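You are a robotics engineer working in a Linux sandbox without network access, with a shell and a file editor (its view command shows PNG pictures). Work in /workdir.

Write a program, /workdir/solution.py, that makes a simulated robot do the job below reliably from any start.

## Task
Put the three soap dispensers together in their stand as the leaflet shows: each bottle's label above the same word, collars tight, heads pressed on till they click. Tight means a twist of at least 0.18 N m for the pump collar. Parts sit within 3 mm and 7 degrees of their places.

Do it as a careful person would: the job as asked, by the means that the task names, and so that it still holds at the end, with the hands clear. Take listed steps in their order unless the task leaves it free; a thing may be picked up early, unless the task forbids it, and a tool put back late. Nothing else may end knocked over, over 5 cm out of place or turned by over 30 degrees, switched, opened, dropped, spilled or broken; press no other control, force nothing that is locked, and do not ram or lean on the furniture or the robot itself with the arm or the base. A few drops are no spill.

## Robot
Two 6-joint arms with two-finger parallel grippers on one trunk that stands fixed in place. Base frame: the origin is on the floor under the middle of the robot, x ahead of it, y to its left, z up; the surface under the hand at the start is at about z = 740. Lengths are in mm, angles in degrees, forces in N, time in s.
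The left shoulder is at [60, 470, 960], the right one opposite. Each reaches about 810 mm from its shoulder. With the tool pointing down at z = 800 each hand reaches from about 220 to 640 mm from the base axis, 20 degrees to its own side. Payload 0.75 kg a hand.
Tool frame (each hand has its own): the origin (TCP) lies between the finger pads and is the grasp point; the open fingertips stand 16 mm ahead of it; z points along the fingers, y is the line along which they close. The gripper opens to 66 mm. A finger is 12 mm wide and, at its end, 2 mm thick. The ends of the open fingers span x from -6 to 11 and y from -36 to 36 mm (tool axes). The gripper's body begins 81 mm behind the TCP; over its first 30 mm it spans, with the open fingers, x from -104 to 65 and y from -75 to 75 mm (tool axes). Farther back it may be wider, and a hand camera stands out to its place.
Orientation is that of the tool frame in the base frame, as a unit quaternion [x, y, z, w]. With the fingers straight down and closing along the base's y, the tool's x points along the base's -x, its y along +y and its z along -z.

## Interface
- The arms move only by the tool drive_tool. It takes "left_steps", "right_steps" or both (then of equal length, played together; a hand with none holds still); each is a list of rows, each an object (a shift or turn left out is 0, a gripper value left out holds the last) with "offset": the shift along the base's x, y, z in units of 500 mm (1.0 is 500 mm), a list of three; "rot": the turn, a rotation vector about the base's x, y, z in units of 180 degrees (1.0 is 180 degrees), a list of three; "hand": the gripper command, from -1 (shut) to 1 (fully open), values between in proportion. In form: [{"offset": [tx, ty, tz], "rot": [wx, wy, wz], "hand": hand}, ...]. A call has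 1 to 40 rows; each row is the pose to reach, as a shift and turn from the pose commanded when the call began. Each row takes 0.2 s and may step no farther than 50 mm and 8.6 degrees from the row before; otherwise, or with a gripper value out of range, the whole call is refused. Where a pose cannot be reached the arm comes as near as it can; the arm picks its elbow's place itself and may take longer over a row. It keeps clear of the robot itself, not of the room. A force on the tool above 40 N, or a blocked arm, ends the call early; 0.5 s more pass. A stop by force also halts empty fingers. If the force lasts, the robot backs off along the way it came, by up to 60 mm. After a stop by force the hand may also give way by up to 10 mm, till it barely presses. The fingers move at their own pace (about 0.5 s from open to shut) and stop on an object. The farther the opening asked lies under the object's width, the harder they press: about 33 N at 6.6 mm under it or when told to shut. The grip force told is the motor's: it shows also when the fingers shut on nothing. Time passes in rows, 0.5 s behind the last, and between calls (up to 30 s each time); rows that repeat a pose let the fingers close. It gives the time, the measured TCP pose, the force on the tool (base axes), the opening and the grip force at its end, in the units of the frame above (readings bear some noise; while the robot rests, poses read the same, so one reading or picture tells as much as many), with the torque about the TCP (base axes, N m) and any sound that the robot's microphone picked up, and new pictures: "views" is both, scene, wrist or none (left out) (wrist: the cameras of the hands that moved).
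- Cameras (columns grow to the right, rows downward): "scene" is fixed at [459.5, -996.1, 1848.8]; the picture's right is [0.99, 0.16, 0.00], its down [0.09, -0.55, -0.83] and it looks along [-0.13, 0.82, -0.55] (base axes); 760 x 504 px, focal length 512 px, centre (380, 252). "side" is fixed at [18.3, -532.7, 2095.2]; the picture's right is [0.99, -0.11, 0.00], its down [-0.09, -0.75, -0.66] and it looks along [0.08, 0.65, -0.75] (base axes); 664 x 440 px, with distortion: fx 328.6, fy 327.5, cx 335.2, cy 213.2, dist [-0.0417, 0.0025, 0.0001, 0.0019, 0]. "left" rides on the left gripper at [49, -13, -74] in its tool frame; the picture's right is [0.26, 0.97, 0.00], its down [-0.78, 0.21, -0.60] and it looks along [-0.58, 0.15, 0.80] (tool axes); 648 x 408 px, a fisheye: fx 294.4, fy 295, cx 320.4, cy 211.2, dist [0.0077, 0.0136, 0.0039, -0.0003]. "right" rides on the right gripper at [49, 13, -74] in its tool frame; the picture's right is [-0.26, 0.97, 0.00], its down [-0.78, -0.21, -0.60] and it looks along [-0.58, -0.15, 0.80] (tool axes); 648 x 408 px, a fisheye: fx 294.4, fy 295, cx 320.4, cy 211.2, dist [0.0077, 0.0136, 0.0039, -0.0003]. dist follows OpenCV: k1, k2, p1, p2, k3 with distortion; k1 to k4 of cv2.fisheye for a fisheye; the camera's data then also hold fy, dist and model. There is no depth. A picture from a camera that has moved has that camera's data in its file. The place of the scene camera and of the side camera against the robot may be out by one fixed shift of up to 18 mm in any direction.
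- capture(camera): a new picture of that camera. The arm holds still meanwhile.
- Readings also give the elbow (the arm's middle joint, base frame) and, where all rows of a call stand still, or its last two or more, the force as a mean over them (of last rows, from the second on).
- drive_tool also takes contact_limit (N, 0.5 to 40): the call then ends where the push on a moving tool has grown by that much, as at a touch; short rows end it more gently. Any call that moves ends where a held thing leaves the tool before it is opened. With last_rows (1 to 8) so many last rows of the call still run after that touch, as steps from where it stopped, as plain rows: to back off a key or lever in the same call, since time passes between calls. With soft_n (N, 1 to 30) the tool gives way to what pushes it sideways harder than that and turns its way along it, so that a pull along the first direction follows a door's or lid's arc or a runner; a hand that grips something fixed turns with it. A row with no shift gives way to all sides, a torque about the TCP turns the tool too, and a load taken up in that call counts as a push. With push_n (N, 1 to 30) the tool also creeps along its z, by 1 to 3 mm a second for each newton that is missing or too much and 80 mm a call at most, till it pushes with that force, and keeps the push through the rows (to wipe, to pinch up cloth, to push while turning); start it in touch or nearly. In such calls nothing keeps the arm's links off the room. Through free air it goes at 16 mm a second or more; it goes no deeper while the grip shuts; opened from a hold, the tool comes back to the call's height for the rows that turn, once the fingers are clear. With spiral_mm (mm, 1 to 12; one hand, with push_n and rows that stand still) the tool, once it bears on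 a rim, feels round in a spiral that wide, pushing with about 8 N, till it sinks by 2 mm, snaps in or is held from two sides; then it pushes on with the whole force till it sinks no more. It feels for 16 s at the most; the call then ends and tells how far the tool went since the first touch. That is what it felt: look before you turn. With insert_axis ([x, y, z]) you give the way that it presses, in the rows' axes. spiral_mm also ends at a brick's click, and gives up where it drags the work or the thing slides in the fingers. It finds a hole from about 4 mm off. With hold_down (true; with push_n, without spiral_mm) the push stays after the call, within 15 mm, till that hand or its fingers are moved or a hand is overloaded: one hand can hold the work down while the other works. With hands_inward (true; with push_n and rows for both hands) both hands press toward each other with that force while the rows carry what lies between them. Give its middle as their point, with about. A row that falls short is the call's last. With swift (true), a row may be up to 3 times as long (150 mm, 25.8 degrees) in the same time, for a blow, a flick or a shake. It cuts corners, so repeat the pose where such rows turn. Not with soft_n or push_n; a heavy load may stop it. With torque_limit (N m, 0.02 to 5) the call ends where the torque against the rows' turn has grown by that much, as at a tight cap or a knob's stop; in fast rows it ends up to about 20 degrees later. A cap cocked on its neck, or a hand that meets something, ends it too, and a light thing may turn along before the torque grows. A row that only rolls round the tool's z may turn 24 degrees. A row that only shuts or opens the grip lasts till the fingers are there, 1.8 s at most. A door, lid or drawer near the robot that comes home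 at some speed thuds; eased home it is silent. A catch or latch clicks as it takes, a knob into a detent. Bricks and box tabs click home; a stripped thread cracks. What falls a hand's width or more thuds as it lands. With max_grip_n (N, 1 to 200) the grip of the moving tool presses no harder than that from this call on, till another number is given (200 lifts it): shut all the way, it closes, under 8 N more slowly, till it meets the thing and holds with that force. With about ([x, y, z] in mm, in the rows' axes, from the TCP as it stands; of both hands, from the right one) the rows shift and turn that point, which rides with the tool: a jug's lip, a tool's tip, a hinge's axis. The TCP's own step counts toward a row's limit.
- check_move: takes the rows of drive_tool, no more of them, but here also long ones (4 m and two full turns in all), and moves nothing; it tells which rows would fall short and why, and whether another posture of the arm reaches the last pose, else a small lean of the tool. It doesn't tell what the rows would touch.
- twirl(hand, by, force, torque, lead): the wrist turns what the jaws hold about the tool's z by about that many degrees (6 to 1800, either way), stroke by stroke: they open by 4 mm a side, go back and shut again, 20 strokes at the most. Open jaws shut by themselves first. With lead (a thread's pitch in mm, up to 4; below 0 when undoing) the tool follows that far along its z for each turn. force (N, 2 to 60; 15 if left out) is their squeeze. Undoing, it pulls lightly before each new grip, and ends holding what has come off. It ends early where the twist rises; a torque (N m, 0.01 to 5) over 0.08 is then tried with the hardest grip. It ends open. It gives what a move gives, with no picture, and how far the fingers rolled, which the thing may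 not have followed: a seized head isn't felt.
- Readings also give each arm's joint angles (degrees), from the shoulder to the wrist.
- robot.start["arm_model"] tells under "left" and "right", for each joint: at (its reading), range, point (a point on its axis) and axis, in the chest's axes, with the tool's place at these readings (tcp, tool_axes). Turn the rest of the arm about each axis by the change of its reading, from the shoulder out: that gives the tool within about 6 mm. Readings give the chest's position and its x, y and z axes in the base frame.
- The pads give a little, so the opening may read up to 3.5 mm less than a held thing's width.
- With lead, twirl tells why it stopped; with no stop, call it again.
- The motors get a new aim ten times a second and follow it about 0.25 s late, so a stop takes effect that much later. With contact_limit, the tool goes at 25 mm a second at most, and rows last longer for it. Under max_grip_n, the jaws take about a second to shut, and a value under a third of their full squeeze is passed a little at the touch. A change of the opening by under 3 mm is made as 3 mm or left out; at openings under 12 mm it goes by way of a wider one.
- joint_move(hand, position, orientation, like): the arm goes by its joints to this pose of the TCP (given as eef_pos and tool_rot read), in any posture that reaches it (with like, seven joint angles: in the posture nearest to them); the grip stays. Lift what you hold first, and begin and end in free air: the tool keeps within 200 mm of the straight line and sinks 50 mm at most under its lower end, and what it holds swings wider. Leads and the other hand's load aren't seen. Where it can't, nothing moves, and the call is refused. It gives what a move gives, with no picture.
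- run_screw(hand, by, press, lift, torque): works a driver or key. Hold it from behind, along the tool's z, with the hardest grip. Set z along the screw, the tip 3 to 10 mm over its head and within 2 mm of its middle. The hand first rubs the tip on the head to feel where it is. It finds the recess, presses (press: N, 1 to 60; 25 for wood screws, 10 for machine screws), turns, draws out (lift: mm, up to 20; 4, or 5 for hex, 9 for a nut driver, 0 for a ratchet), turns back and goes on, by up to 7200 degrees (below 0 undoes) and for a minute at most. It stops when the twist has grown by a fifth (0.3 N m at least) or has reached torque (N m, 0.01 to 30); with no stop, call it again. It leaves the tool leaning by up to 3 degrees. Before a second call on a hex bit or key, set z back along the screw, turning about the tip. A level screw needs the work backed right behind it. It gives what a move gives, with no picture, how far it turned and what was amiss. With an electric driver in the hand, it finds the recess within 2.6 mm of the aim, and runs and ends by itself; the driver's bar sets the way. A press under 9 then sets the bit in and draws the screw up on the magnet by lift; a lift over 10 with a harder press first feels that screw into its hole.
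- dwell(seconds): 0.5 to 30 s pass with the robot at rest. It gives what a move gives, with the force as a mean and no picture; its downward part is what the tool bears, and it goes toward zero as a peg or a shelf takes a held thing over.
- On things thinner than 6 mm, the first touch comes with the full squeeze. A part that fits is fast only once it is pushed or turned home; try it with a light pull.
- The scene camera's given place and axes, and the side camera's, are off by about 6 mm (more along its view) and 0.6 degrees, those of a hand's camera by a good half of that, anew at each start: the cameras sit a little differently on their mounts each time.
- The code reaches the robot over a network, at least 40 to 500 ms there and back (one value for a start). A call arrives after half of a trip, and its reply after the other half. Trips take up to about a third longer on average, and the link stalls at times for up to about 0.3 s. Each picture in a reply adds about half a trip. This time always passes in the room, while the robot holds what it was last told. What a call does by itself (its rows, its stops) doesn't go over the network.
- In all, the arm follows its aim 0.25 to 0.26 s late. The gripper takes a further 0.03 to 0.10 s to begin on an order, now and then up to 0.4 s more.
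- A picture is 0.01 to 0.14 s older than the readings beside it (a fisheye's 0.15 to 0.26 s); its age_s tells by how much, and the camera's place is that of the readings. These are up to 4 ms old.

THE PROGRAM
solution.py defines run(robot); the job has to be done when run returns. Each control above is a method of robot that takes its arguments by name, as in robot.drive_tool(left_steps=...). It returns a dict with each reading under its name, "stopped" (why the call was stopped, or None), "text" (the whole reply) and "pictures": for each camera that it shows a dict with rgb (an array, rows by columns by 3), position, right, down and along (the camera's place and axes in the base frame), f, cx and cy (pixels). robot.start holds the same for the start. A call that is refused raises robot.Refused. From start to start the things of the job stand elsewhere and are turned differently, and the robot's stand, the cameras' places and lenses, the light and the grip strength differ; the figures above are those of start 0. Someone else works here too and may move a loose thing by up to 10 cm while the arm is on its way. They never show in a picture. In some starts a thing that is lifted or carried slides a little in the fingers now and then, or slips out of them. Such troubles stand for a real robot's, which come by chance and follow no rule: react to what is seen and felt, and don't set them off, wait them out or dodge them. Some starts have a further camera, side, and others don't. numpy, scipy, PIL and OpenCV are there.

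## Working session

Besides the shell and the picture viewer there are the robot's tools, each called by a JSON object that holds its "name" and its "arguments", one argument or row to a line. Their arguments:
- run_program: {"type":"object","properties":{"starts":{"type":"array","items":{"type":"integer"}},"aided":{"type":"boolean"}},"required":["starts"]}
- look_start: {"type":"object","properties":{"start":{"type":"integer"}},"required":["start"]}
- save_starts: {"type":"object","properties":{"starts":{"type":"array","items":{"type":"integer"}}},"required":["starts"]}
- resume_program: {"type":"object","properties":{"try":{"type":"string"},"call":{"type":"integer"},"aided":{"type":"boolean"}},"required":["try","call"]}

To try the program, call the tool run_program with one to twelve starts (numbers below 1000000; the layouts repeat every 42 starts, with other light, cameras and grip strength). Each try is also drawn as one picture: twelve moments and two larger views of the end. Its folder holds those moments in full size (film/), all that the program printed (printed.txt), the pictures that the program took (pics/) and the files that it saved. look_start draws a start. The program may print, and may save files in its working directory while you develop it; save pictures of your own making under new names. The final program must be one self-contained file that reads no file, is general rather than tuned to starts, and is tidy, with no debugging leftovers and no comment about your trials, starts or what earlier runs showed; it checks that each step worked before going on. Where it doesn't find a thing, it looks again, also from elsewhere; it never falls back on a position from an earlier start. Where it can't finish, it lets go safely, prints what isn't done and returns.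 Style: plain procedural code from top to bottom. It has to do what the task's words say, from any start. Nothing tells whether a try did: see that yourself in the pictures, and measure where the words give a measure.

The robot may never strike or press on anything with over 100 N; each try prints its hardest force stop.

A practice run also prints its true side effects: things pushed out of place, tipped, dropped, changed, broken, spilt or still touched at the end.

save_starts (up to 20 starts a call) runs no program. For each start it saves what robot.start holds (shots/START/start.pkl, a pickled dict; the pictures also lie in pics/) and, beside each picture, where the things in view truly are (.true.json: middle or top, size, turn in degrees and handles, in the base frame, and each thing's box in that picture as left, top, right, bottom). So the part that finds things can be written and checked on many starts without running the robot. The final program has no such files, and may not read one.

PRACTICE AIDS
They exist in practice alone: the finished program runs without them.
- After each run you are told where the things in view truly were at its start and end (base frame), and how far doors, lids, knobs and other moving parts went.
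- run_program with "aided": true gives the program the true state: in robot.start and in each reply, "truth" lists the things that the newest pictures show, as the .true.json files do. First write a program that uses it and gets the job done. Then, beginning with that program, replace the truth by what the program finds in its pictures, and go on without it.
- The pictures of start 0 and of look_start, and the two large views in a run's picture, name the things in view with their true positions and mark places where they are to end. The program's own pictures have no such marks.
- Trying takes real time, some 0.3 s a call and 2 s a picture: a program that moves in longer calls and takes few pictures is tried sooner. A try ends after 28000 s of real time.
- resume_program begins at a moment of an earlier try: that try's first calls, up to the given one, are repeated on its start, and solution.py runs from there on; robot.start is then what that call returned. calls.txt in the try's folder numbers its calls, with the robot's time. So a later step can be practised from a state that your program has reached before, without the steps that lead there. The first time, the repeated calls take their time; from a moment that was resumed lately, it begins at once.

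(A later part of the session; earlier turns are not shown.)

```bash
cd /workdir; cat src/h_search.py src/j_stand.py src/k_run.py
```

```text
# ---------------------------------------------------------------- looking round

# Places, yaws and tilts of the left and the right tool from which their cameras take in the whole table.
SURVEY = [((330, 230, 1000, -10, -5), (330, -160, 1000, 10, -5)), ((320, 430, 1000, 0, -5), (320, 0, 1000, 0, -5)),
          ((340, 620, 1000, 15, 0), (430, -50, 990, 85, 5)), ((520, 660, 990, -60, 0), (480, -150, 990, 5, 10)),
          ((500, 520, 990, 85, -5), (480, -250, 990, 80, 0)), ((500, 420, 990, 0, 0), (470, -350, 990, 20, 0)),
          ((490, 300, 990, 80, 0), (330, -400, 1000, 0, -5)), ((480, 200, 990, -15, 10), (450, -280, 990, -75, 0)),
          ((430, 130, 990, -85, 0), (380, -330, 960, 30, 25)), ((330, 60, 1000, -10, 0), (400, -330, 960, -20, 20))]
# The nearest point, in tool axes, that the hand camera is aimed at, and the way to farther ones.
NEAR_SIGHT, FARTHER = np.array([-33., 0., 50.]), np.array([-.55, 0, .83])
# Scores of an outline that shows plainly, and of the faintest that is still believed.
PLAIN = {'bottle': .52, 'seal': .55, 'pump': .5, 'collar': .54, 'spring': .42, 'head': .56, 'stand': .5}
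FAINT = {'bottle': .4, 'seal': .44, 'pump': .36, 'collar': .42, 'spring': .35, 'head': .44, 'stand': .42}


def survey():
    """Pictures of the whole table, each time from somewhat different poses."""
    views, turn = [], (0, -20, 20)[S['surveys'] % 3]
    for pair in SURVEY:
        goals = {hand: joints_for(hand, np.array(place[:3]), tool_frame(place[3] + turn, place[4]), np.zeros(3))
                 for hand, place in zip(HANDS, pair)}
        if all(q is not None for q in goals.values()) and swing(goals, gap=66, views='wrist')['whole']:
            views += S['view'].values()
            for hand in HANDS:
                trim_aim(hand, goals[hand])
    S['surveys'] += 1
    return views


def look_round(point, count, far=0, shunned=()):
    """Pictures of a point from ways that differ from each other and from the shunned ones."""
    options, views, shunned, things = [], [], list(shunned), standing_things()
    lowest = 25 if len(of_kind('bottle')) == 3 else 125
    for hand, more, tilt, yaw in itertools.product(HANDS, (0, 40, 100), (0, -20, 20, 40), range(-180, 180, 30)):
        R, aim = tool_frame(yaw, tilt), NEAR_SIGHT + (far + more) * FARTHER
        q = joints_for(hand, point, R, aim, 4)
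        if q is not None:
            options.append((hand, q, more, R @ (S['mount'][hand][0] - aim)))

    def cost(option):
        hand, q, more, sight = option
        likeness = max([unit(sight) @ way for way in shunned] + [.4])
        return more / 100 + abs(q - S['q'][hand]).max() / 300 + 3 * likeness + .3 * is_parked(hand)
    for _ in range(count):
        for hand, q, _, sight in sorted(options, key=cost):
            above, beside = clearance(hand, q, 66, things)
            line = np.linspace(point + unit(sight) * (35 + far / 2), point + sight, 20)
            if above > lowest and beside > 15 and from_things(line, things) > 0:
                travel(hand, q, gap=66, views='wrist')
                views.append(S['view'][hand])
                shunned.append(unit(sight))
                break
    return views


def forget(thing):
    S['things'][:] = [other for other in S['things'] if other is not thing]


def lose(thing, why):
    """Give up what is known of a thing's place, so that it is looked for next."""
    forget(thing)
    S['lost'].append(middle_of(thing))
    raise Trouble('the %s %s' % (thing['kind'], why))


def square_up(thing):
    """Tell a pose so that the planned grips fit it: upright if nearly so, else with a round thing's y axis level."""
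    middle, axis = middle_of(thing), thing['R'][:, 2]
    if thing['kind'] == 'spring':
        axis = axis * np.sign(axis @ (unit(shoulder(nearer_hand(middle)) - middle) + 2 * UP))
    if axis[2] > .99:
        thing['R'] = rot_z(heading(thing['R'][:, 0]))
    elif thing['kind'] not in GRIP_YAWS:
        thing['R'] = rot_z(heading(axis)) @ rot_y(np.degrees(np.arccos(np.clip(axis[2], -1, 1))))
    thing['p'] = middle - thing['R'] @ thing['middle']
    return thing


def add_bottle(spot, colour, views):
    fixed = of_kind('stand') + of_kind('rack')
    bottle = find_pose(['bottle'], spot, views, fixed, [colour], [0])
    if bottle['score'] < PLAIN['bottle']:
        bottle = find_pose(['bottle'], spot, views, fixed, [colour], [0, 20, 45, 90])
    if bottle['score'] > .2:
        bottle.update(colour=colour, checked=bottle['score'] > PLAIN['bottle'] and not is_tilted(bottle))
        read_label(square_up(bottle), views)
        S['things'].append(bottle)


def is_taken(spot):
    """Whether a known thing is at a spot, or the fingers have twice found nothing there."""
    return (from_things(spot[None], S['things']) < 4 or sum(norm(spot - place) < 20 for place in S['empty']) > 1 or
            any(norm((middle_of(thing) - spot)[:2]) < 15 for thing in S['things']))


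def add_small_parts(views):
    """First those that show plainly, then others after a closer look."""
    spots, looks = small_spots(views, S['things']), 0
    for closely, (_, spot, names, kinds) in itertools.product((False, True), spots):
        kinds = [kind for kind in kinds if len(of_kind(kind)) < 3 and (closely or kind != 'pump')]
        middle = spot + (ground_under(spot) + 8) * UP
        if kinds and looks < 6 and not is_taken(middle):
            looks += closely
            seen = views + (look_round(middle, 2) if closely else [])
            part = find_pose(kinds, spot, seen, S['things'], names, [0, 180])
            if closely and part['score'] < PLAIN.get(part.get('kind'), 1) + .03:
                part = find_pose(kinds, spot, seen, S['things'], names, [0, 30, 60, 90, 135, 180])
            if part['score'] > (max(.4, FAINT.get(part.get('kind'), 1)) if closely else PLAIN.get(part.get('kind'), 1)):
                S['things'].append(square_up(part))


def search(views):
    """Add to the known things those that the pictures show."""
    things = S['things']
    for spot, colour in bottle_spots(views, things):
        add_bottle(spot, colour, views)
    for kind, finder in (('stand', find_stand), ('rack', find_rack)):
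        things += [] if of_kind(kind) else finder(views, things)
    things += find_racked_pumps(views, things)
    for bottle in [bottle for bottle in of_kind('bottle') if not bottle['checked']]:
        closer = look_round(middle_of(bottle), 2, 60)
        forget(bottle)
        add_bottle(middle_of(bottle) * [1, 1, 0], bottle['colour'], views + closer)
    for bottle in of_kind('bottle'):
        bottle['checked'] = True
    if any(len(of_kind(kind)) < 3 for kind in SMALL):
        add_small_parts(views)


def all_known():
    return all(len(of_kind(kind)) == 3 for kind in GRIPS) and of_kind('stand') and of_kind('rack')


def look_again():
    """Round the place where something went missing, else over the whole table."""
    if S['lost']:
        search(look_round(S['lost'].pop() * [1, 1, 0] + S['board']['p'][2] * UP, 3, 130))
        return
    for hand in HANDS:
        park(hand)
    search(survey())


def look_for_label(bottle):
    for _ in range(3):
        if not label_known(bottle):
            blank = [bottle['R'] @ rot_z(90 * face)[:, 0] for face in range(4) if bottle['label'][face] < -.1]
            read_label(bottle, look_round(on_thing(bottle, [0, 0, 55]), 1, 70, blank + [UP]))


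def prepare(robot):
    """Calibrate the arms and cameras on a first survey, and find the board and the leaflets."""
    S.update(robot=robot, q={}, aim={}, trims={}, mount={}, view={}, wood={}, held=dict.fromkeys(HANDS), snaps=0, surveys=0,
             troubles=0, things=[], stacks=[[], [], []], lost=[], doubt=[], empty=[], failed=[])
    for name, size in (('offset', 6), ('shift', 3), ('lean', 3)):
        S[name] = {hand: np.zeros(size) for hand in HANDS}
    take(robot.start)
    for hand in HANDS:
        guess_aim(hand)
    views = list(S['view'].values()) + survey()
    matches = matched_rays(views)
    calibrate(views, matches)
    learn_wood(views)
    find_board(views)
    find_leaflets(views, matches)
    return views


# ---------------------------------------------------------------- sliding the stand to where both arms reach it

STAND_CONTACT = np.array([3., 0., 9.])


def stand_in_reach(stand):
    pockets = on_thing(stand, [[0, k * PITCH, 0] for k in (-1, 0, 1)])
    left, right = (norm((pockets - shoulder(hand))[:, :2]) for hand in HANDS)
    return right.max() < 622 and np.minimum(left, right).max() < 552


def stand_ways(stand):
    """Rows of poses for the stand: a turn on the spot if it lies crosswise, else ways to the board's front."""
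    board, shares = S['board'], np.linspace(0, 1, 9)
    turn = (heading(board['R'][:, 0]) - heading(stand['R'][:, 0]) + 90) % 180 - 90
    if abs(turn) > 35:
        pivot = stand['p'] + 56 * stand['R'][:, 1] * np.sign(stand['R'][0, 1])
        return [[dict(stand, R=rot_z(s * angle) @ stand['R'], p=pivot + rot_z(s * angle) @ (stand['p'] - pivot))
                 for s in shares] for angle in (turn, turn - 180 * np.sign(turn))]
    goal = np.array([0, -48, stand['p'][2]])
    goal[0] = max(300, (46 - 175 - in_thing(board, goal)[0]) / board['R'][0, 0])
    return [[dict(stand, R=rot_z(min(1, 1.5 * s) * turn) @ stand['R'],
                  p=stand['p'] + (goal - stand['p']) * np.clip([s + lag * np.sin(np.pi * s), s - lag * np.sin(np.pi * s), 0], 0, 1))
             for s in shares] for lag in (0, .15, .3, -.15)]


def in_the_way(way):
    """The loose things that the stand would touch or, where it ends, crowd."""
    def is_near(thing):
        gaps = [distance(ghost['shape'], in_thing(ghost, on_thing(thing, thing['skin'])) * [1, 1, 0]).min() for ghost in way]
        moving = [gap for gap, ghost in zip(gaps, way) if gap < gaps[0] - 3]
        return min(moving + [99]) < (40 if thing['kind'] == 'bottle' else 18) or gaps[-1] < 40 * stand_in_reach(way[-1])
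    return [thing for thing in S['things'] if thing['kind'] not in ('stand', 'rack', 'pump') and is_near(thing)]


def way_cost(way):
    rack = of_kind('rack')[0]
    gaps = [distance(rack['shape'], in_thing(rack, on_thing(ghost, ghost['skin'] * [1, 1, .1]))).min() for ghost in way]
    overhang = [-inside_board(on_thing(ghost, ghost['skin'])).min() for ghost in way]
    return len(in_the_way(way)) + max(0, min(gaps[0], 20) - min(gaps)) + max(0, max(overhang) - max(overhang[0], 5)) / 8


def plan_pull(way):
    """The hand and the grip, on a wall between the pockets or for a turn on the near end, that go farthest."""
    stand, best = way[0], {'cost': 0}
    turning = norm(way[-1]['R'] - stand['R']).max() > .6
    walls = [(-125.5 * np.sign(stand['R'][0, 1]), 19, 34)] if turning else [(45, 38.3, 52), (-45, 38.3, 52)]
    others = [thing for thing in S['things'] if thing['kind'] != 'stand']
    for hand, (at, width, gap), yaw, tilt in itertools.product(HANDS, walls, (0, 180), (0, 12, -12, 24, -24, 35)):
        grip, contact, costs = tool_frame(yaw, tilt), np.array([0, at, 25]), []
        for ghost in way:
            cost = pose_cost(hand, on_thing(ghost, contact), ghost['R'] @ grip, STAND_CONTACT, gap, others, 45 * UP)
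            if cost == np.inf:
                break
            costs.append(cost + abs(tilt))
            if max(costs) - 60 * (len(costs) - 1) < best['cost']:
                best = {'cost': max(costs) - 60 * (len(costs) - 1), 'hand': hand, 'grip': grip, 'contact': contact,
                        'width': width, 'gap': gap, 'count': len(costs)}
    if 'hand' not in best:
        raise Trouble('no arm can pull the stand')
    return best


def haul(hand, p, R, force):
    """Go straight to a pose with the joints led by as much as they give under a force."""
    path = line_path(hand, p, R, STAND_CONTACT, 14)
    if not path:
        raise Trouble('the %s arm has no straight way there' % hand)
    aims = []
    for q in [S['q'][hand], *path]:
        sag, friction = sag_and_friction(hand, q)
        torque = force @ np.degrees(jacobian(hand, q, forward(hand, q)[0])[:3]) / 1000
        aims.append(q + sag + friction * np.sign(path[-1] - S['q'][hand]) + GIVE * torque)
    aims = [aim + (S['aim'][hand] - aims[0]) * max(0, 1 - row / 3) for row, aim in enumerate(aims)]
    return play({hand: aims[1:] + aims[-1:]}, [None] * len(aims))


def pull(way):
    stand, plan = of_kind('stand')[0], plan_pull(way)
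    hand, grip, contact = plan['hand'], plan['grip'], plan['contact']
    others = standing_things([stand])
    travel(hand, joints_for(hand, on_thing(stand, contact) + 45 * UP, stand['R'] @ grip, STAND_CONTACT), gap=66, views='wrist')
    seen = fit(stand, [S['view'][hand]], [2, 2, 1, 0, 0, .7], others)
    if seen['score'] < FAINT['stand']:
        lose(stand, 'is no longer where it was')
    stand.update(seen)
    unhindered(slide(hand, on_thing(stand, contact), stand['R'] @ grip, STAND_CONTACT, 15, gap=plan['gap']))
    settle(hand, on_thing(stand, contact), stand['R'] @ grip, STAND_CONTACT, 1.5, 2.5, 3)
    hold_still(hand, 0, max_grip_n=200)
    gripping, lag = is_gripping(hand, plan['width']), np.zeros(3)
    keep_hold(stand, *pose(hand))
    for ghost in way[1:plan['count']] if gripping else ():
        p = on_thing(ghost, contact)
        force = 8 * unit((p - place_of(hand, STAND_CONTACT)) * [1, 1, 0]) + np.clip(lag, -6, 6)
        stopped = haul(hand, p, ghost['R'] @ grip, force)['stopped']
        miss = p - place_of(hand, STAND_CONTACT)
        lag += .4 * miss
        if stopped or norm(miss) > 22:
            break
    hold_still(hand, plan['gap'], firm=0)
    follow_tool(stand, *pose(hand))
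    stand.update(R=rot_z(heading(stand['R'][:, 0])), p=np.r_[stand['p'][:2], seen['p'][2]])
    back_off(hand, 50)
    views = [S['view'][hand]] + look_round(middle_of(stand), 1, 150)
    stand.update(fit(stand, views, [4, 4, 1, 0, 0, 2.5], others))
    if stand['score'] < FAINT['stand']:
        lose(stand, 'is not where the hand left it')


def bring_stand():
    """Clear the way by one thing, or if it is clear pull the stand along it."""
    way = min(stand_ways(of_kind('stand')[0]), key=way_cost)
    for thing in sorted(in_the_way(way), key=lambda thing: thing['kind'] != 'bottle'):
        plan = plan_relay(thing, ghosts=way) if thing.get('cleared', 0) < 3 else {'cost': np.inf}
        if plan['cost'] < np.inf:
            thing['cleared'] = thing.get('cleared', 0) + 1
            return relay(thing, plan)
    pull(way)


# ---------------------------------------------------------------- the job

MOST_TROUBLES = 24


def check_stack(pocket):
    """Look closely at a dispenser's top part, or at its empty pocket."""
    stack, stand = S['stacks'][pocket], of_kind('stand')[0]
    if stack:
        inspect(stack[-1], stack, [])
        return
    views = look_round(middle_of(stand), 2, 150)
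    stand.update(fit(stand, views, [4, 4, 1, 0, 0, 2.5], standing_things([stand])))
    if stand['score'] < FAINT['stand']:
        lose(stand, 'is no longer where it was')


def next_move():
    """Do the one thing that the job needs next."""
    kind = STEPS[min(len(stack) for stack in S['stacks'])]
    holding = [hand for hand in HANDS if S['held'][hand] is not None]
    slack = [stack for stack in S['stacks'] if len(stack) > 3 and not stack[3]['tight']]
    ready = of_kind('stand') and of_kind('rack') and len(of_kind('bottle')) == 3 and loose_parts(kind)
    if holding:
        put_back(holding[0])
    elif S['lost'] or not ready or S['surveys'] < 2 and not all_known() and not S['stacks'][0]:
        look_again()
    elif S['doubt']:
        check_stack(S['doubt'].pop())
    elif not any(S['stacks']) and not stand_in_reach(of_kind('stand')[0]):
        bring_stand()
    elif slack:
        tighten(slack[0])
    else:
        install(kind)


def run(robot):
    first_views = prepare(robot)
    for _ in range(130):
        if all(len(stack) == len(STEPS) for stack in S['stacks']) or S['troubles'] > MOST_TROUBLES or S['surveys'] > 6:
            break
        try:
            if first_views:
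                views, first_views = first_views, None
                search(views)
            next_move()
        except Trouble as trouble:
            print('Trying again, as %s.' % trouble)
            S['troubles'] += 1
            S['failed'] += [(hand, place_of(hand), pose(hand)[1]) for hand in HANDS]
    for hand in HANDS * 2:
        try:
            if S['held'][hand] is not None:
                put_back(hand)
            park(hand)
        except Trouble as trouble:
            print('While clearing the hands, %s.' % trouble)
    for pocket, stack in enumerate(S['stacks'], 1):
        undone = list(STEPS[len(stack):]) + ['tightening'] * (len(stack) > 3 and not stack[3]['tight'])
        print('Dispenser %d: %s' % (pocket, 'not done: ' + ', '.join(undone) if undone else 'done'))
```

```bash
cd /workdir; cat src/i_handle.py
```

```text
# ---------------------------------------------------------------- picking up and putting down

def keep_hold(thing, p, R):
    thing['hold'] = {'p': R.T @ (thing['p'] - p), 'R': R.T @ thing['R']}


def follow_tool(thing, p, R):
    thing['p'], thing['R'] = p + R @ thing['hold']['p'], R @ thing['hold']['R']


def is_gripping(hand, width):
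    return width - 5 < opening(hand) < width + 2.5


def back_off(hand, height=38):
    """Straight up with the fingers as they are; then they open wide for a picture."""
    goal, R = place_of(hand) + height * UP, pose(hand)[1]
    if line_path(hand, goal, R, TIP, 15):
        unhindered(slide(hand, goal, R, speed=15, gap=66, late=True, views='wrist'))
    else:
        rise(hand, gap=66, late=True, views='wrist')


def grip_pose(thing, grip):
    p, R = on_thing(thing, contact_on_thing(thing)), thing['R'] @ grip
    return p + raised(thing, p, R) * UP, R


def pick(thing, hand, grip):
    kind, point = thing['kind'], contact_on_tool(thing)
    width, _, _, squeeze = GRIPS[kind]
    p, R = grip_pose(thing, grip)
    travel(hand, joints_for(hand, p + 45 * approach(thing, R), R, point), gap=66, views='wrist')
    slant = 2.5 * is_tilted(thing)
    seen = fit(thing, [S['view'][hand]], [2, 2, .7, slant, slant, 2 * (kind in GRIP_YAWS)], standing_things([thing]))
    if seen['score'] < FAINT[kind]:
        lose(thing, 'is no longer where it was')
    thing.update(seen, source={'p': seen['p'], 'R': seen['R']}, spare=None, returns=0)
    p, R = grip_pose(thing, grip)
    unhindered(slide(hand, p + (2 if kind == 'seal' else 1) * UP, R, point, 15, gap=wide_gap(thing)))
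    settle(hand, p, R, point, 1.5, 1 if kind == 'seal' else 2)
    hold_still(hand, 0, max_grip_n=squeeze)
    if not is_gripping(hand, width):
        S['empty'] += [middle_of(thing)] if opening(hand) < 3 else []
        hold_still(hand, max(opening(hand), wide_gap(thing)))
        back_off(hand)
        lose(thing, 'did not come between the fingers')
    keep_hold(thing, *pose(hand))
    thing['hold']['p'][1] -= on_thing(thing['hold'], contact_on_thing(thing))[1]
    S['held'][hand] = thing
    if kind == 'pump' and not is_tilted(thing):
        unhindered(slide(hand, place_of(hand, point) + 85 * UP, pose(hand)[1], point, 20))


def look_at_load(hand):
    """Measure in the newest picture how the held thing sits between the fingers."""
    thing, view = S['held'][hand], S['view'][hand]
    kind, axes = thing['kind'], view['tool'][1]
    follow_tool(thing, *view['tool'])
    held = dict(thing, pivot=contact_on_thing(thing))
    seen = fit(held, [view], [1.5, .5, .7, .5, .5 if kind == 'seal' else 1.5, 1], axes=axes)
    if seen['score'] < PLAIN[kind] + .04 or is_tilted(thing['source']):
        for spread in ([3, .7, 2.5, 1.5, 6, 1.5], [4, .7, 3, 3, 14, 3]):
            slipped = fit(held, [view], spread, axes=axes)
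            seen = slipped if slipped['score'] > seen['score'] + .05 else seen
    if seen['count'] > 15:
        if seen['score'] < FAINT[kind] - .04:
            raise Trouble('the %s does not show between the fingers as it should' % kind)
        thing.update(p=seen['p'], R=seen['R'])
        keep_hold(thing, *view['tool'])


def carry_to(hand, p, R, level=0., speed=10, within=0.):
    """Bring the held thing to a pose; its point at that level counts. Returns how much too high it stays."""
    hold = S['held'][hand]['hold']
    point, p, R = on_thing(hold, level * UP), p + level * R[:, 2], R @ hold['R'].T
    unhindered(slide(hand, p, R, point, speed))
    if within and place_of(hand, point)[2] - p[2] < 5:
        settle(hand, p, R, point, within, 1.8, 4)
    return place_of(hand, point)[2] - p[2]


def let_go(hand):
    thing = S['held'][hand]
    hold_still(hand, GRIPS[thing['kind']][0] + (9 if thing['kind'] == 'bottle' else 4.5))
    S['held'][hand] = None
    back_off(hand)


def set_down(hand, p, R, height=45):
    """Put the held thing on the ground, or back into the rack, and see how it has come to rest."""
    thing = S['held'][hand]
    kind, hold = thing['kind'], thing['hold']
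    over = joints_for(hand, p + height * UP, R @ hold['R'].T, hold['p'], -6)
    travel(hand, over, views='wrist')
    if height > 45:
        carry_to(hand, p + 78 * UP, R, -73, within=2)
    elif not thing['returns']:
        look_at_load(hand)
        R = forward(hand, over + S['offset'][hand])[1] @ thing['hold']['R'] if tilt_of(R) > 3 else R
        R = R if joints_for(hand, p, R @ thing['hold']['R'].T, thing['hold']['p']) is not None else thing['R']
        p = at_rest(thing, p + R @ thing['middle'], R)['p']
    carry_to(hand, p + 2 * UP, R, speed=8)
    let_go(hand)
    resting = dict(thing, p=p, R=R)
    if height == 45 and tilt_of(R) < 40:
        resting = at_rest(thing, middle_of(resting), rot(unit(np.cross(R[:, 2], UP)) * tilt_of(R)) @ R)
    far = 2.5 + thing['radius'] * np.radians(tilt_of(R)) / 2
    thing.update(fit(resting, [S['view'][hand]], [far, far, .7, 0, 0, 3 * (kind in GRIP_YAWS)], standing_things([thing])))
    if thing['score'] < (PLAIN if is_tilted(thing['source']) else FAINT)[kind] or is_tilted(thing):
        forget(thing)
        S['lost'].append(middle_of(thing))
    square_up(thing)


def relay(thing, plan):
    pick(thing, plan['hand'], plan['grip'])
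    thing['spare'] = plan
    set_down(plan['hand'], plan['p'], plan['R'])


def put_back(hand):
    """After trouble: find out whether the hand still holds its thing, and if so put it where it can stay."""
    thing = S['held'][hand]
    hold_still(hand)
    follow_tool(thing, *pose(hand))
    if not is_gripping(hand, GRIPS[thing['kind']][0]) and opening(hand) < 8 or thing['returns'] > 3:
        let_go(hand)
        lose(thing, 'has left the hand')
    place = thing['spare'] or thing['source']
    thing['returns'] += 1
    set_down(hand, place['p'], place['R'], 88 if thing['kind'] == 'pump' and not is_tilted(place) else 45)


# ---------------------------------------------------------------- fitting the parts

STEPS = ('bottle', 'seal', 'pump', 'collar', 'spring', 'head')
# A part's seat over the origin of the one before it, how high over its seat it is measured, and the room it needs.
SEATS = {'bottle': (12, 38, 70), 'seal': (100.6, 21, 42), 'pump': (9, 88, 95), 'collar': (-11.6, 58, 70),
         'spring': (18, 40, 50), 'head': (33.5, 25, 45)}
# The way down: heights over the seat, the level on the part that has to be in line there, and within how many mm.
STAGES = {'bottle': [(26, 0, .9), (2, 0, 0)], 'seal': [(9.5, 0, .7), (3.2, 0, 0)],
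          'pump': [(78, -73, 2.5), (29, -25, .8), (2, -25, 0)], 'collar': [(32, 15, 1.5), (21.5, 15, .6), (7, 15, 0)],
          'spring': [(28, 0, 1.2), (18, 0, .8), (3, 0, 0)], 'head': [(13, 0, .7), (5, 0, 0)]}


def seat_in(pocket):
    """Where the next part of a dispenser goes."""
    stack = S['stacks'][pocket]
    below = stack[3] if len(stack) == 5 else stack[-1] if stack else None
    foot = on_thing(of_kind('stand')[0], [0, (pocket - 1) * PITCH, 0]) if below is None else below['p']
    return foot + SEATS[STEPS[len(stack)]][0] * UP


def plan_fitting(thing, pocket, others):
    stand, seat = of_kind('stand')[0], seat_in(pocket)
    contact, spins = seat + contact_on_thing(thing), [0] if thing['kind'] in GRIP_YAWS else SPINS

    def places(grip):
        return [(0, contact, stand['R'] @ rot_z(spin) @ grip) for spin in spins if tilt_of(-grip) < 60]
    return plan_transfer(thing, places, others, apart_from(seat, others), SEATS[thing['kind']][2], 260)


def viewing_posture(hand, seat, R):
    """Over the seat, and so far aside that the camera sees it past the held part."""
    thing = S['held'][hand]
    hold, tool = thing['hold'], R @ thing['hold']['R'].T
    over = seat + SEATS[thing['kind']][1] * UP
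    eye, sight = over + tool @ (S['mount'][hand][0] - hold['p']), tool @ rot_y(-10) @ UP
    target = seat + (10 if thing['kind'] in ('collar', 'seal') else 0) * UP
    back = unit(tool[:, 0] * [1, 1, 0])
    aside = (target - eye - sight * (target - eye)[2] / sight[2]) @ back
    aside = -26 if thing['kind'] == 'bottle' else np.clip(aside, -45, 45)
    for share in (1, .6, .3):
        q = joints_for(hand, over + share * aside * back, tool, hold['p'])
        if q is not None and clearance(hand, q, opening(hand), standing_things())[1] > 6:
            return q
    return joints_for(hand, over, tool, hold['p'], -6)


def look_at_seat(hand, pocket):
    """Measure in the newest picture where the part is that takes the held one."""
    stack = S['stacks'][pocket]
    below = stack[min(len(stack), 4) - 1] if stack else of_kind('stand')[0]
    covers = [thing for thing in S['things'] if thing is not below]
    spin = .4 * (below['kind'] in ('stand', 'bottle'))
    seen = fit(below, [S['view'][hand]], [1.8, 1.8, 1.2, 0, 0, spin], covers)
    if seen['count'] > 20:
        if seen['score'] < FAINT[below['kind']]:
            S['doubt'].append(pocket)
            raise Trouble('the %s does not show where it was' % below['kind'])
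        below.update(seen)


def press_home(hand, snaps):
    hold = S['held'][hand]['hold']
    for force in (12, 16, 22, 28):
        if S['snaps'] == snaps:
            bear_down(hand, force, on_thing(hold, 16 * UP), 1)


def lower_onto(hand, seat, R):
    """Down the stages; where the part catches, up again and a little aside. Returns whether it went all the way."""
    stages = STAGES[S['held'][hand]['kind']]
    for aside in ((0, 0), (1.2, 0), (-1.2, 0), (0, 1.2), (0, -1.2)):
        goal = seat + R @ [*aside, 0]
        if all(carry_to(hand, goal + height * UP, R, level, 10 if within else 6, within) < 5.5
               for height, level, within in stages):
            return True
        carry_to(hand, goal + stages[0][0] * UP, R)
        hold_still(hand, views='wrist')
        look_at_load(hand)
    return False


def inspect(part, stack, views):
    """Whether a part sits on its seat. Its pose is updated either way; one that doesn't show at all is lost."""
    kind, covers = part['kind'], [thing for thing in S['things'] if thing is not part]
    spin, depth = 2 * (kind in GRIP_YAWS), 1 if kind == 'spring' else 2.5
    for last in (False, True):
        views = views + (look_round(middle_of(part) + 8 * UP, 2, 10 + 50 * (kind == 'bottle')) if last or not views else [])
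        level = fit(part, views, [1.8, 1.8, depth, 0, 0, spin], covers)
        free = max((fit(part, views, [size, size, 2 * size, 4 * size, 4 * size, spin], covers) for size in (1.5, 3)),
                   key=lambda pose: pose['score'])
        astray = tilt_of(free['R']) > 6 or norm(free['p'] - part['p']) > 5
        if level['score'] > max(FAINT[kind], free['score'] - .05 if astray else 0) and level['p'][2] < part['p'][2] + 4:
            if last or level['score'] > PLAIN[kind]:
                part.update(level)
                return True
    stack.pop()
    part.update(max(level, free, key=lambda pose: pose['score']))
    if square_up(part)['score'] < FAINT[kind]:
        lose(part, 'is not on its seat')
    return False


def fit_part(thing, pocket, plan):
    hand, kind, stack = plan['hand'], thing['kind'], S['stacks'][pocket]
    pick(thing, hand, plan['grip'])
    travel(hand, viewing_posture(hand, seat_in(pocket), plan['R']), views='wrist')
    look_at_load(hand)
    look_at_seat(hand, pocket)
    seat, snaps = seat_in(pocket), S['snaps']
    R = rot_z(heading(plan['R'][:, 0])) if kind not in GRIP_YAWS else of_kind('stand')[0]['R']
    carry_to(hand, seat + SEATS[kind][1] * UP, R, speed=12)
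    if not lower_onto(hand, seat, R):
        raise Trouble('the %s does not go onto its seat' % kind)
    if kind == 'head':
        press_home(hand, snaps)
    thing.update(p=seat + {'collar': 6, 'head': .5}.get(kind, 0) * UP, R=R, turned=0, tight=False)
    stack.append(thing)
    let_go(hand)
    if not inspect(thing, stack, [S['view'][hand]]):
        raise Trouble('the %s sits askew' % kind)
    if kind == 'head' and S['snaps'] == snaps:
        stack.pop()
        raise Trouble('the head did not click')


def install(kind):
    """Fit one more part of a kind, the hardest first; or move it to where that is easier."""
    parts = loose_parts(kind)
    pockets = [k for k, stack in enumerate(S['stacks']) if len(stack) == STEPS.index(kind)]
    shares = [list(enumerate(order)) for order in itertools.permutations(pockets, len(parts))]
    if kind == 'bottle':
        shares = [[(k, of_kind('stand')[0]['colours'].index(bottle['colour'])) for k, bottle in enumerate(parts)]]
        for bottle in parts:
            if not is_tilted(bottle):
                look_for_label(bottle)
    plans = {}
    for k, pocket in set(itertools.chain(*shares)):
        ready = (kind == 'pump' or not is_tilted(parts[k])) and (kind != 'bottle' or label_known(parts[k]))
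        plans[k, pocket] = plan_fitting(parts[k], pocket, standing_things([parts[k]])) if ready else {'cost': np.inf}
    share = min(shares, key=lambda pairs: sum(min(plans[pair]['cost'], 130) for pair in pairs))
    for k, pocket in sorted(share, key=lambda pair: -plans[pair]['cost']):
        part, plan = parts[k], plans[k, pocket]
        if plan['cost'] > 85 and (kind != 'pump' or plan['cost'] == np.inf):
            detour = plan_relay(part, lambda moved, others: plan_fitting(moved, pocket, others))
            if detour['cost'] < 2 * plan['cost'] - 40:
                return relay(part, detour)
        if plan['cost'] < np.inf:
            return fit_part(part, pocket, plan)
    lose(parts[S['troubles'] % len(parts)], 'is out of reach')


def loose_parts(kind):
    return [thing for thing in of_kind(kind) if not any(is_among(thing, stack) for stack in S['stacks'])]


# ---------------------------------------------------------------- tightening a collar

# A collar is run down with a light grip by this many degrees, and then drawn tight to this twist (N m).
RUN_DOWN, TIGHT = 690, .26
THREAD = 3 / 360


def twist_felt(hand):
    return -np.dot(S['reply'][hand + '_wrist_torque'], pose(hand)[1][:, 2])


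def turn_collar(hand, collar, angle, step, **options):
    before = S['q'][hand][5]
    reply = roll(hand, angle, step, **options)
    collar['turned'] += SIDE[hand] * (S['q'][hand][5] - before)
    return reply['stopped']


def draw_tight(hand, collar):
    """Turn slowly till the twist rises, and then bit by bit till it is enough."""
    turn_collar(hand, collar, 6, 1.6)
    free = min(twist_felt(hand), .1)
    if not turn_collar(hand, collar, 70, 2, torque_limit=.2):
        return False
    for _ in range(6):
        turn_collar(hand, collar, 2, 1.1)
        if twist_felt(hand) - max(free, 0) > TIGHT:
            return True
    return False


def tighten(stack):
    bottle, collar = stack[0], stack[3]
    hand, covers = nearer_hand(collar['p']), [thing for thing in S['things'] if thing is not collar]

    def rim():
        return np.r_[collar['p'][:2], bottle['p'][2] + 106.5 - min(6, THREAD * collar['turned'])]

    def upright():
        return tool_frame(heading(-pose(hand)[1][:, 0]))
    centre = np.array([0, 0, 16.])
    over = joints_for(hand, rim() + 38 * UP, tool_frame(heading(rim() - shoulder(hand))), centre, -5)
    travel(hand, None if over is None else np.r_[over[:5], 0], gap=66, views='wrist')
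    seen = fit(collar, [S['view'][hand]], [2, 2, 1.5, 0, 0, 0], covers)
    if seen['score'] < FAINT['collar']:
        S['doubt'].append([other is stack for other in S['stacks']].index(True))
        raise Trouble('the collar does not show where it was')
    collar.update(seen)
    unhindered(slide(hand, rim(), upright(), centre, 12, gap=54))
    for _ in range(12):
        light = min(232, RUN_DOWN - collar['turned'])
        firm = light < 25
        roll(hand, -SIDE[hand] * S['q'][hand][5] - (25 if firm else light / 2))
        settle(hand, rim(), upright(), centre + [2.5 * firm, 0, 0], 1, 2.5, 3)
        hold_still(hand, 0, max_grip_n=200 if firm else 15)
        gripping = is_gripping(hand, GRIPS['collar'][0])
        if gripping and firm:
            collar['tight'] = draw_tight(hand, collar)
        elif gripping and turn_collar(hand, collar, light, 22, torque_limit=.15):
            collar['turned'] = max(collar['turned'], RUN_DOWN - 232)
        hold_still(hand, 54, firm=0)
        if collar['tight'] or not gripping:
            break
    roll(hand, -SIDE[hand] * S['q'][hand][5])
    for _ in range(3):
        back_off(hand)
        seen = fit(dict(collar, p=rim() - 2.5 * UP), [S['view'][hand]], [3, 3, 1.5, 0, 0, 0], covers)
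        if norm((seen['p'] - collar['p'])[:2]) < 4.5 or seen['score'] < FAINT['collar']:
            break
        # The bottle has jammed aslant in its pocket.
        unhindered(slide(hand, seen['p'] + 2.5 * UP, upright(), centre, 12, gap=54))
        hold_still(hand, 0, max_grip_n=8)
        slide(hand, rim(), upright(), centre, 3)
        hold_still(hand, 54, firm=0)
    if seen['score'] > FAINT['collar']:
        collar.update(seen)
    if not collar['tight']:
        raise Trouble('the collar has not come tight')
```

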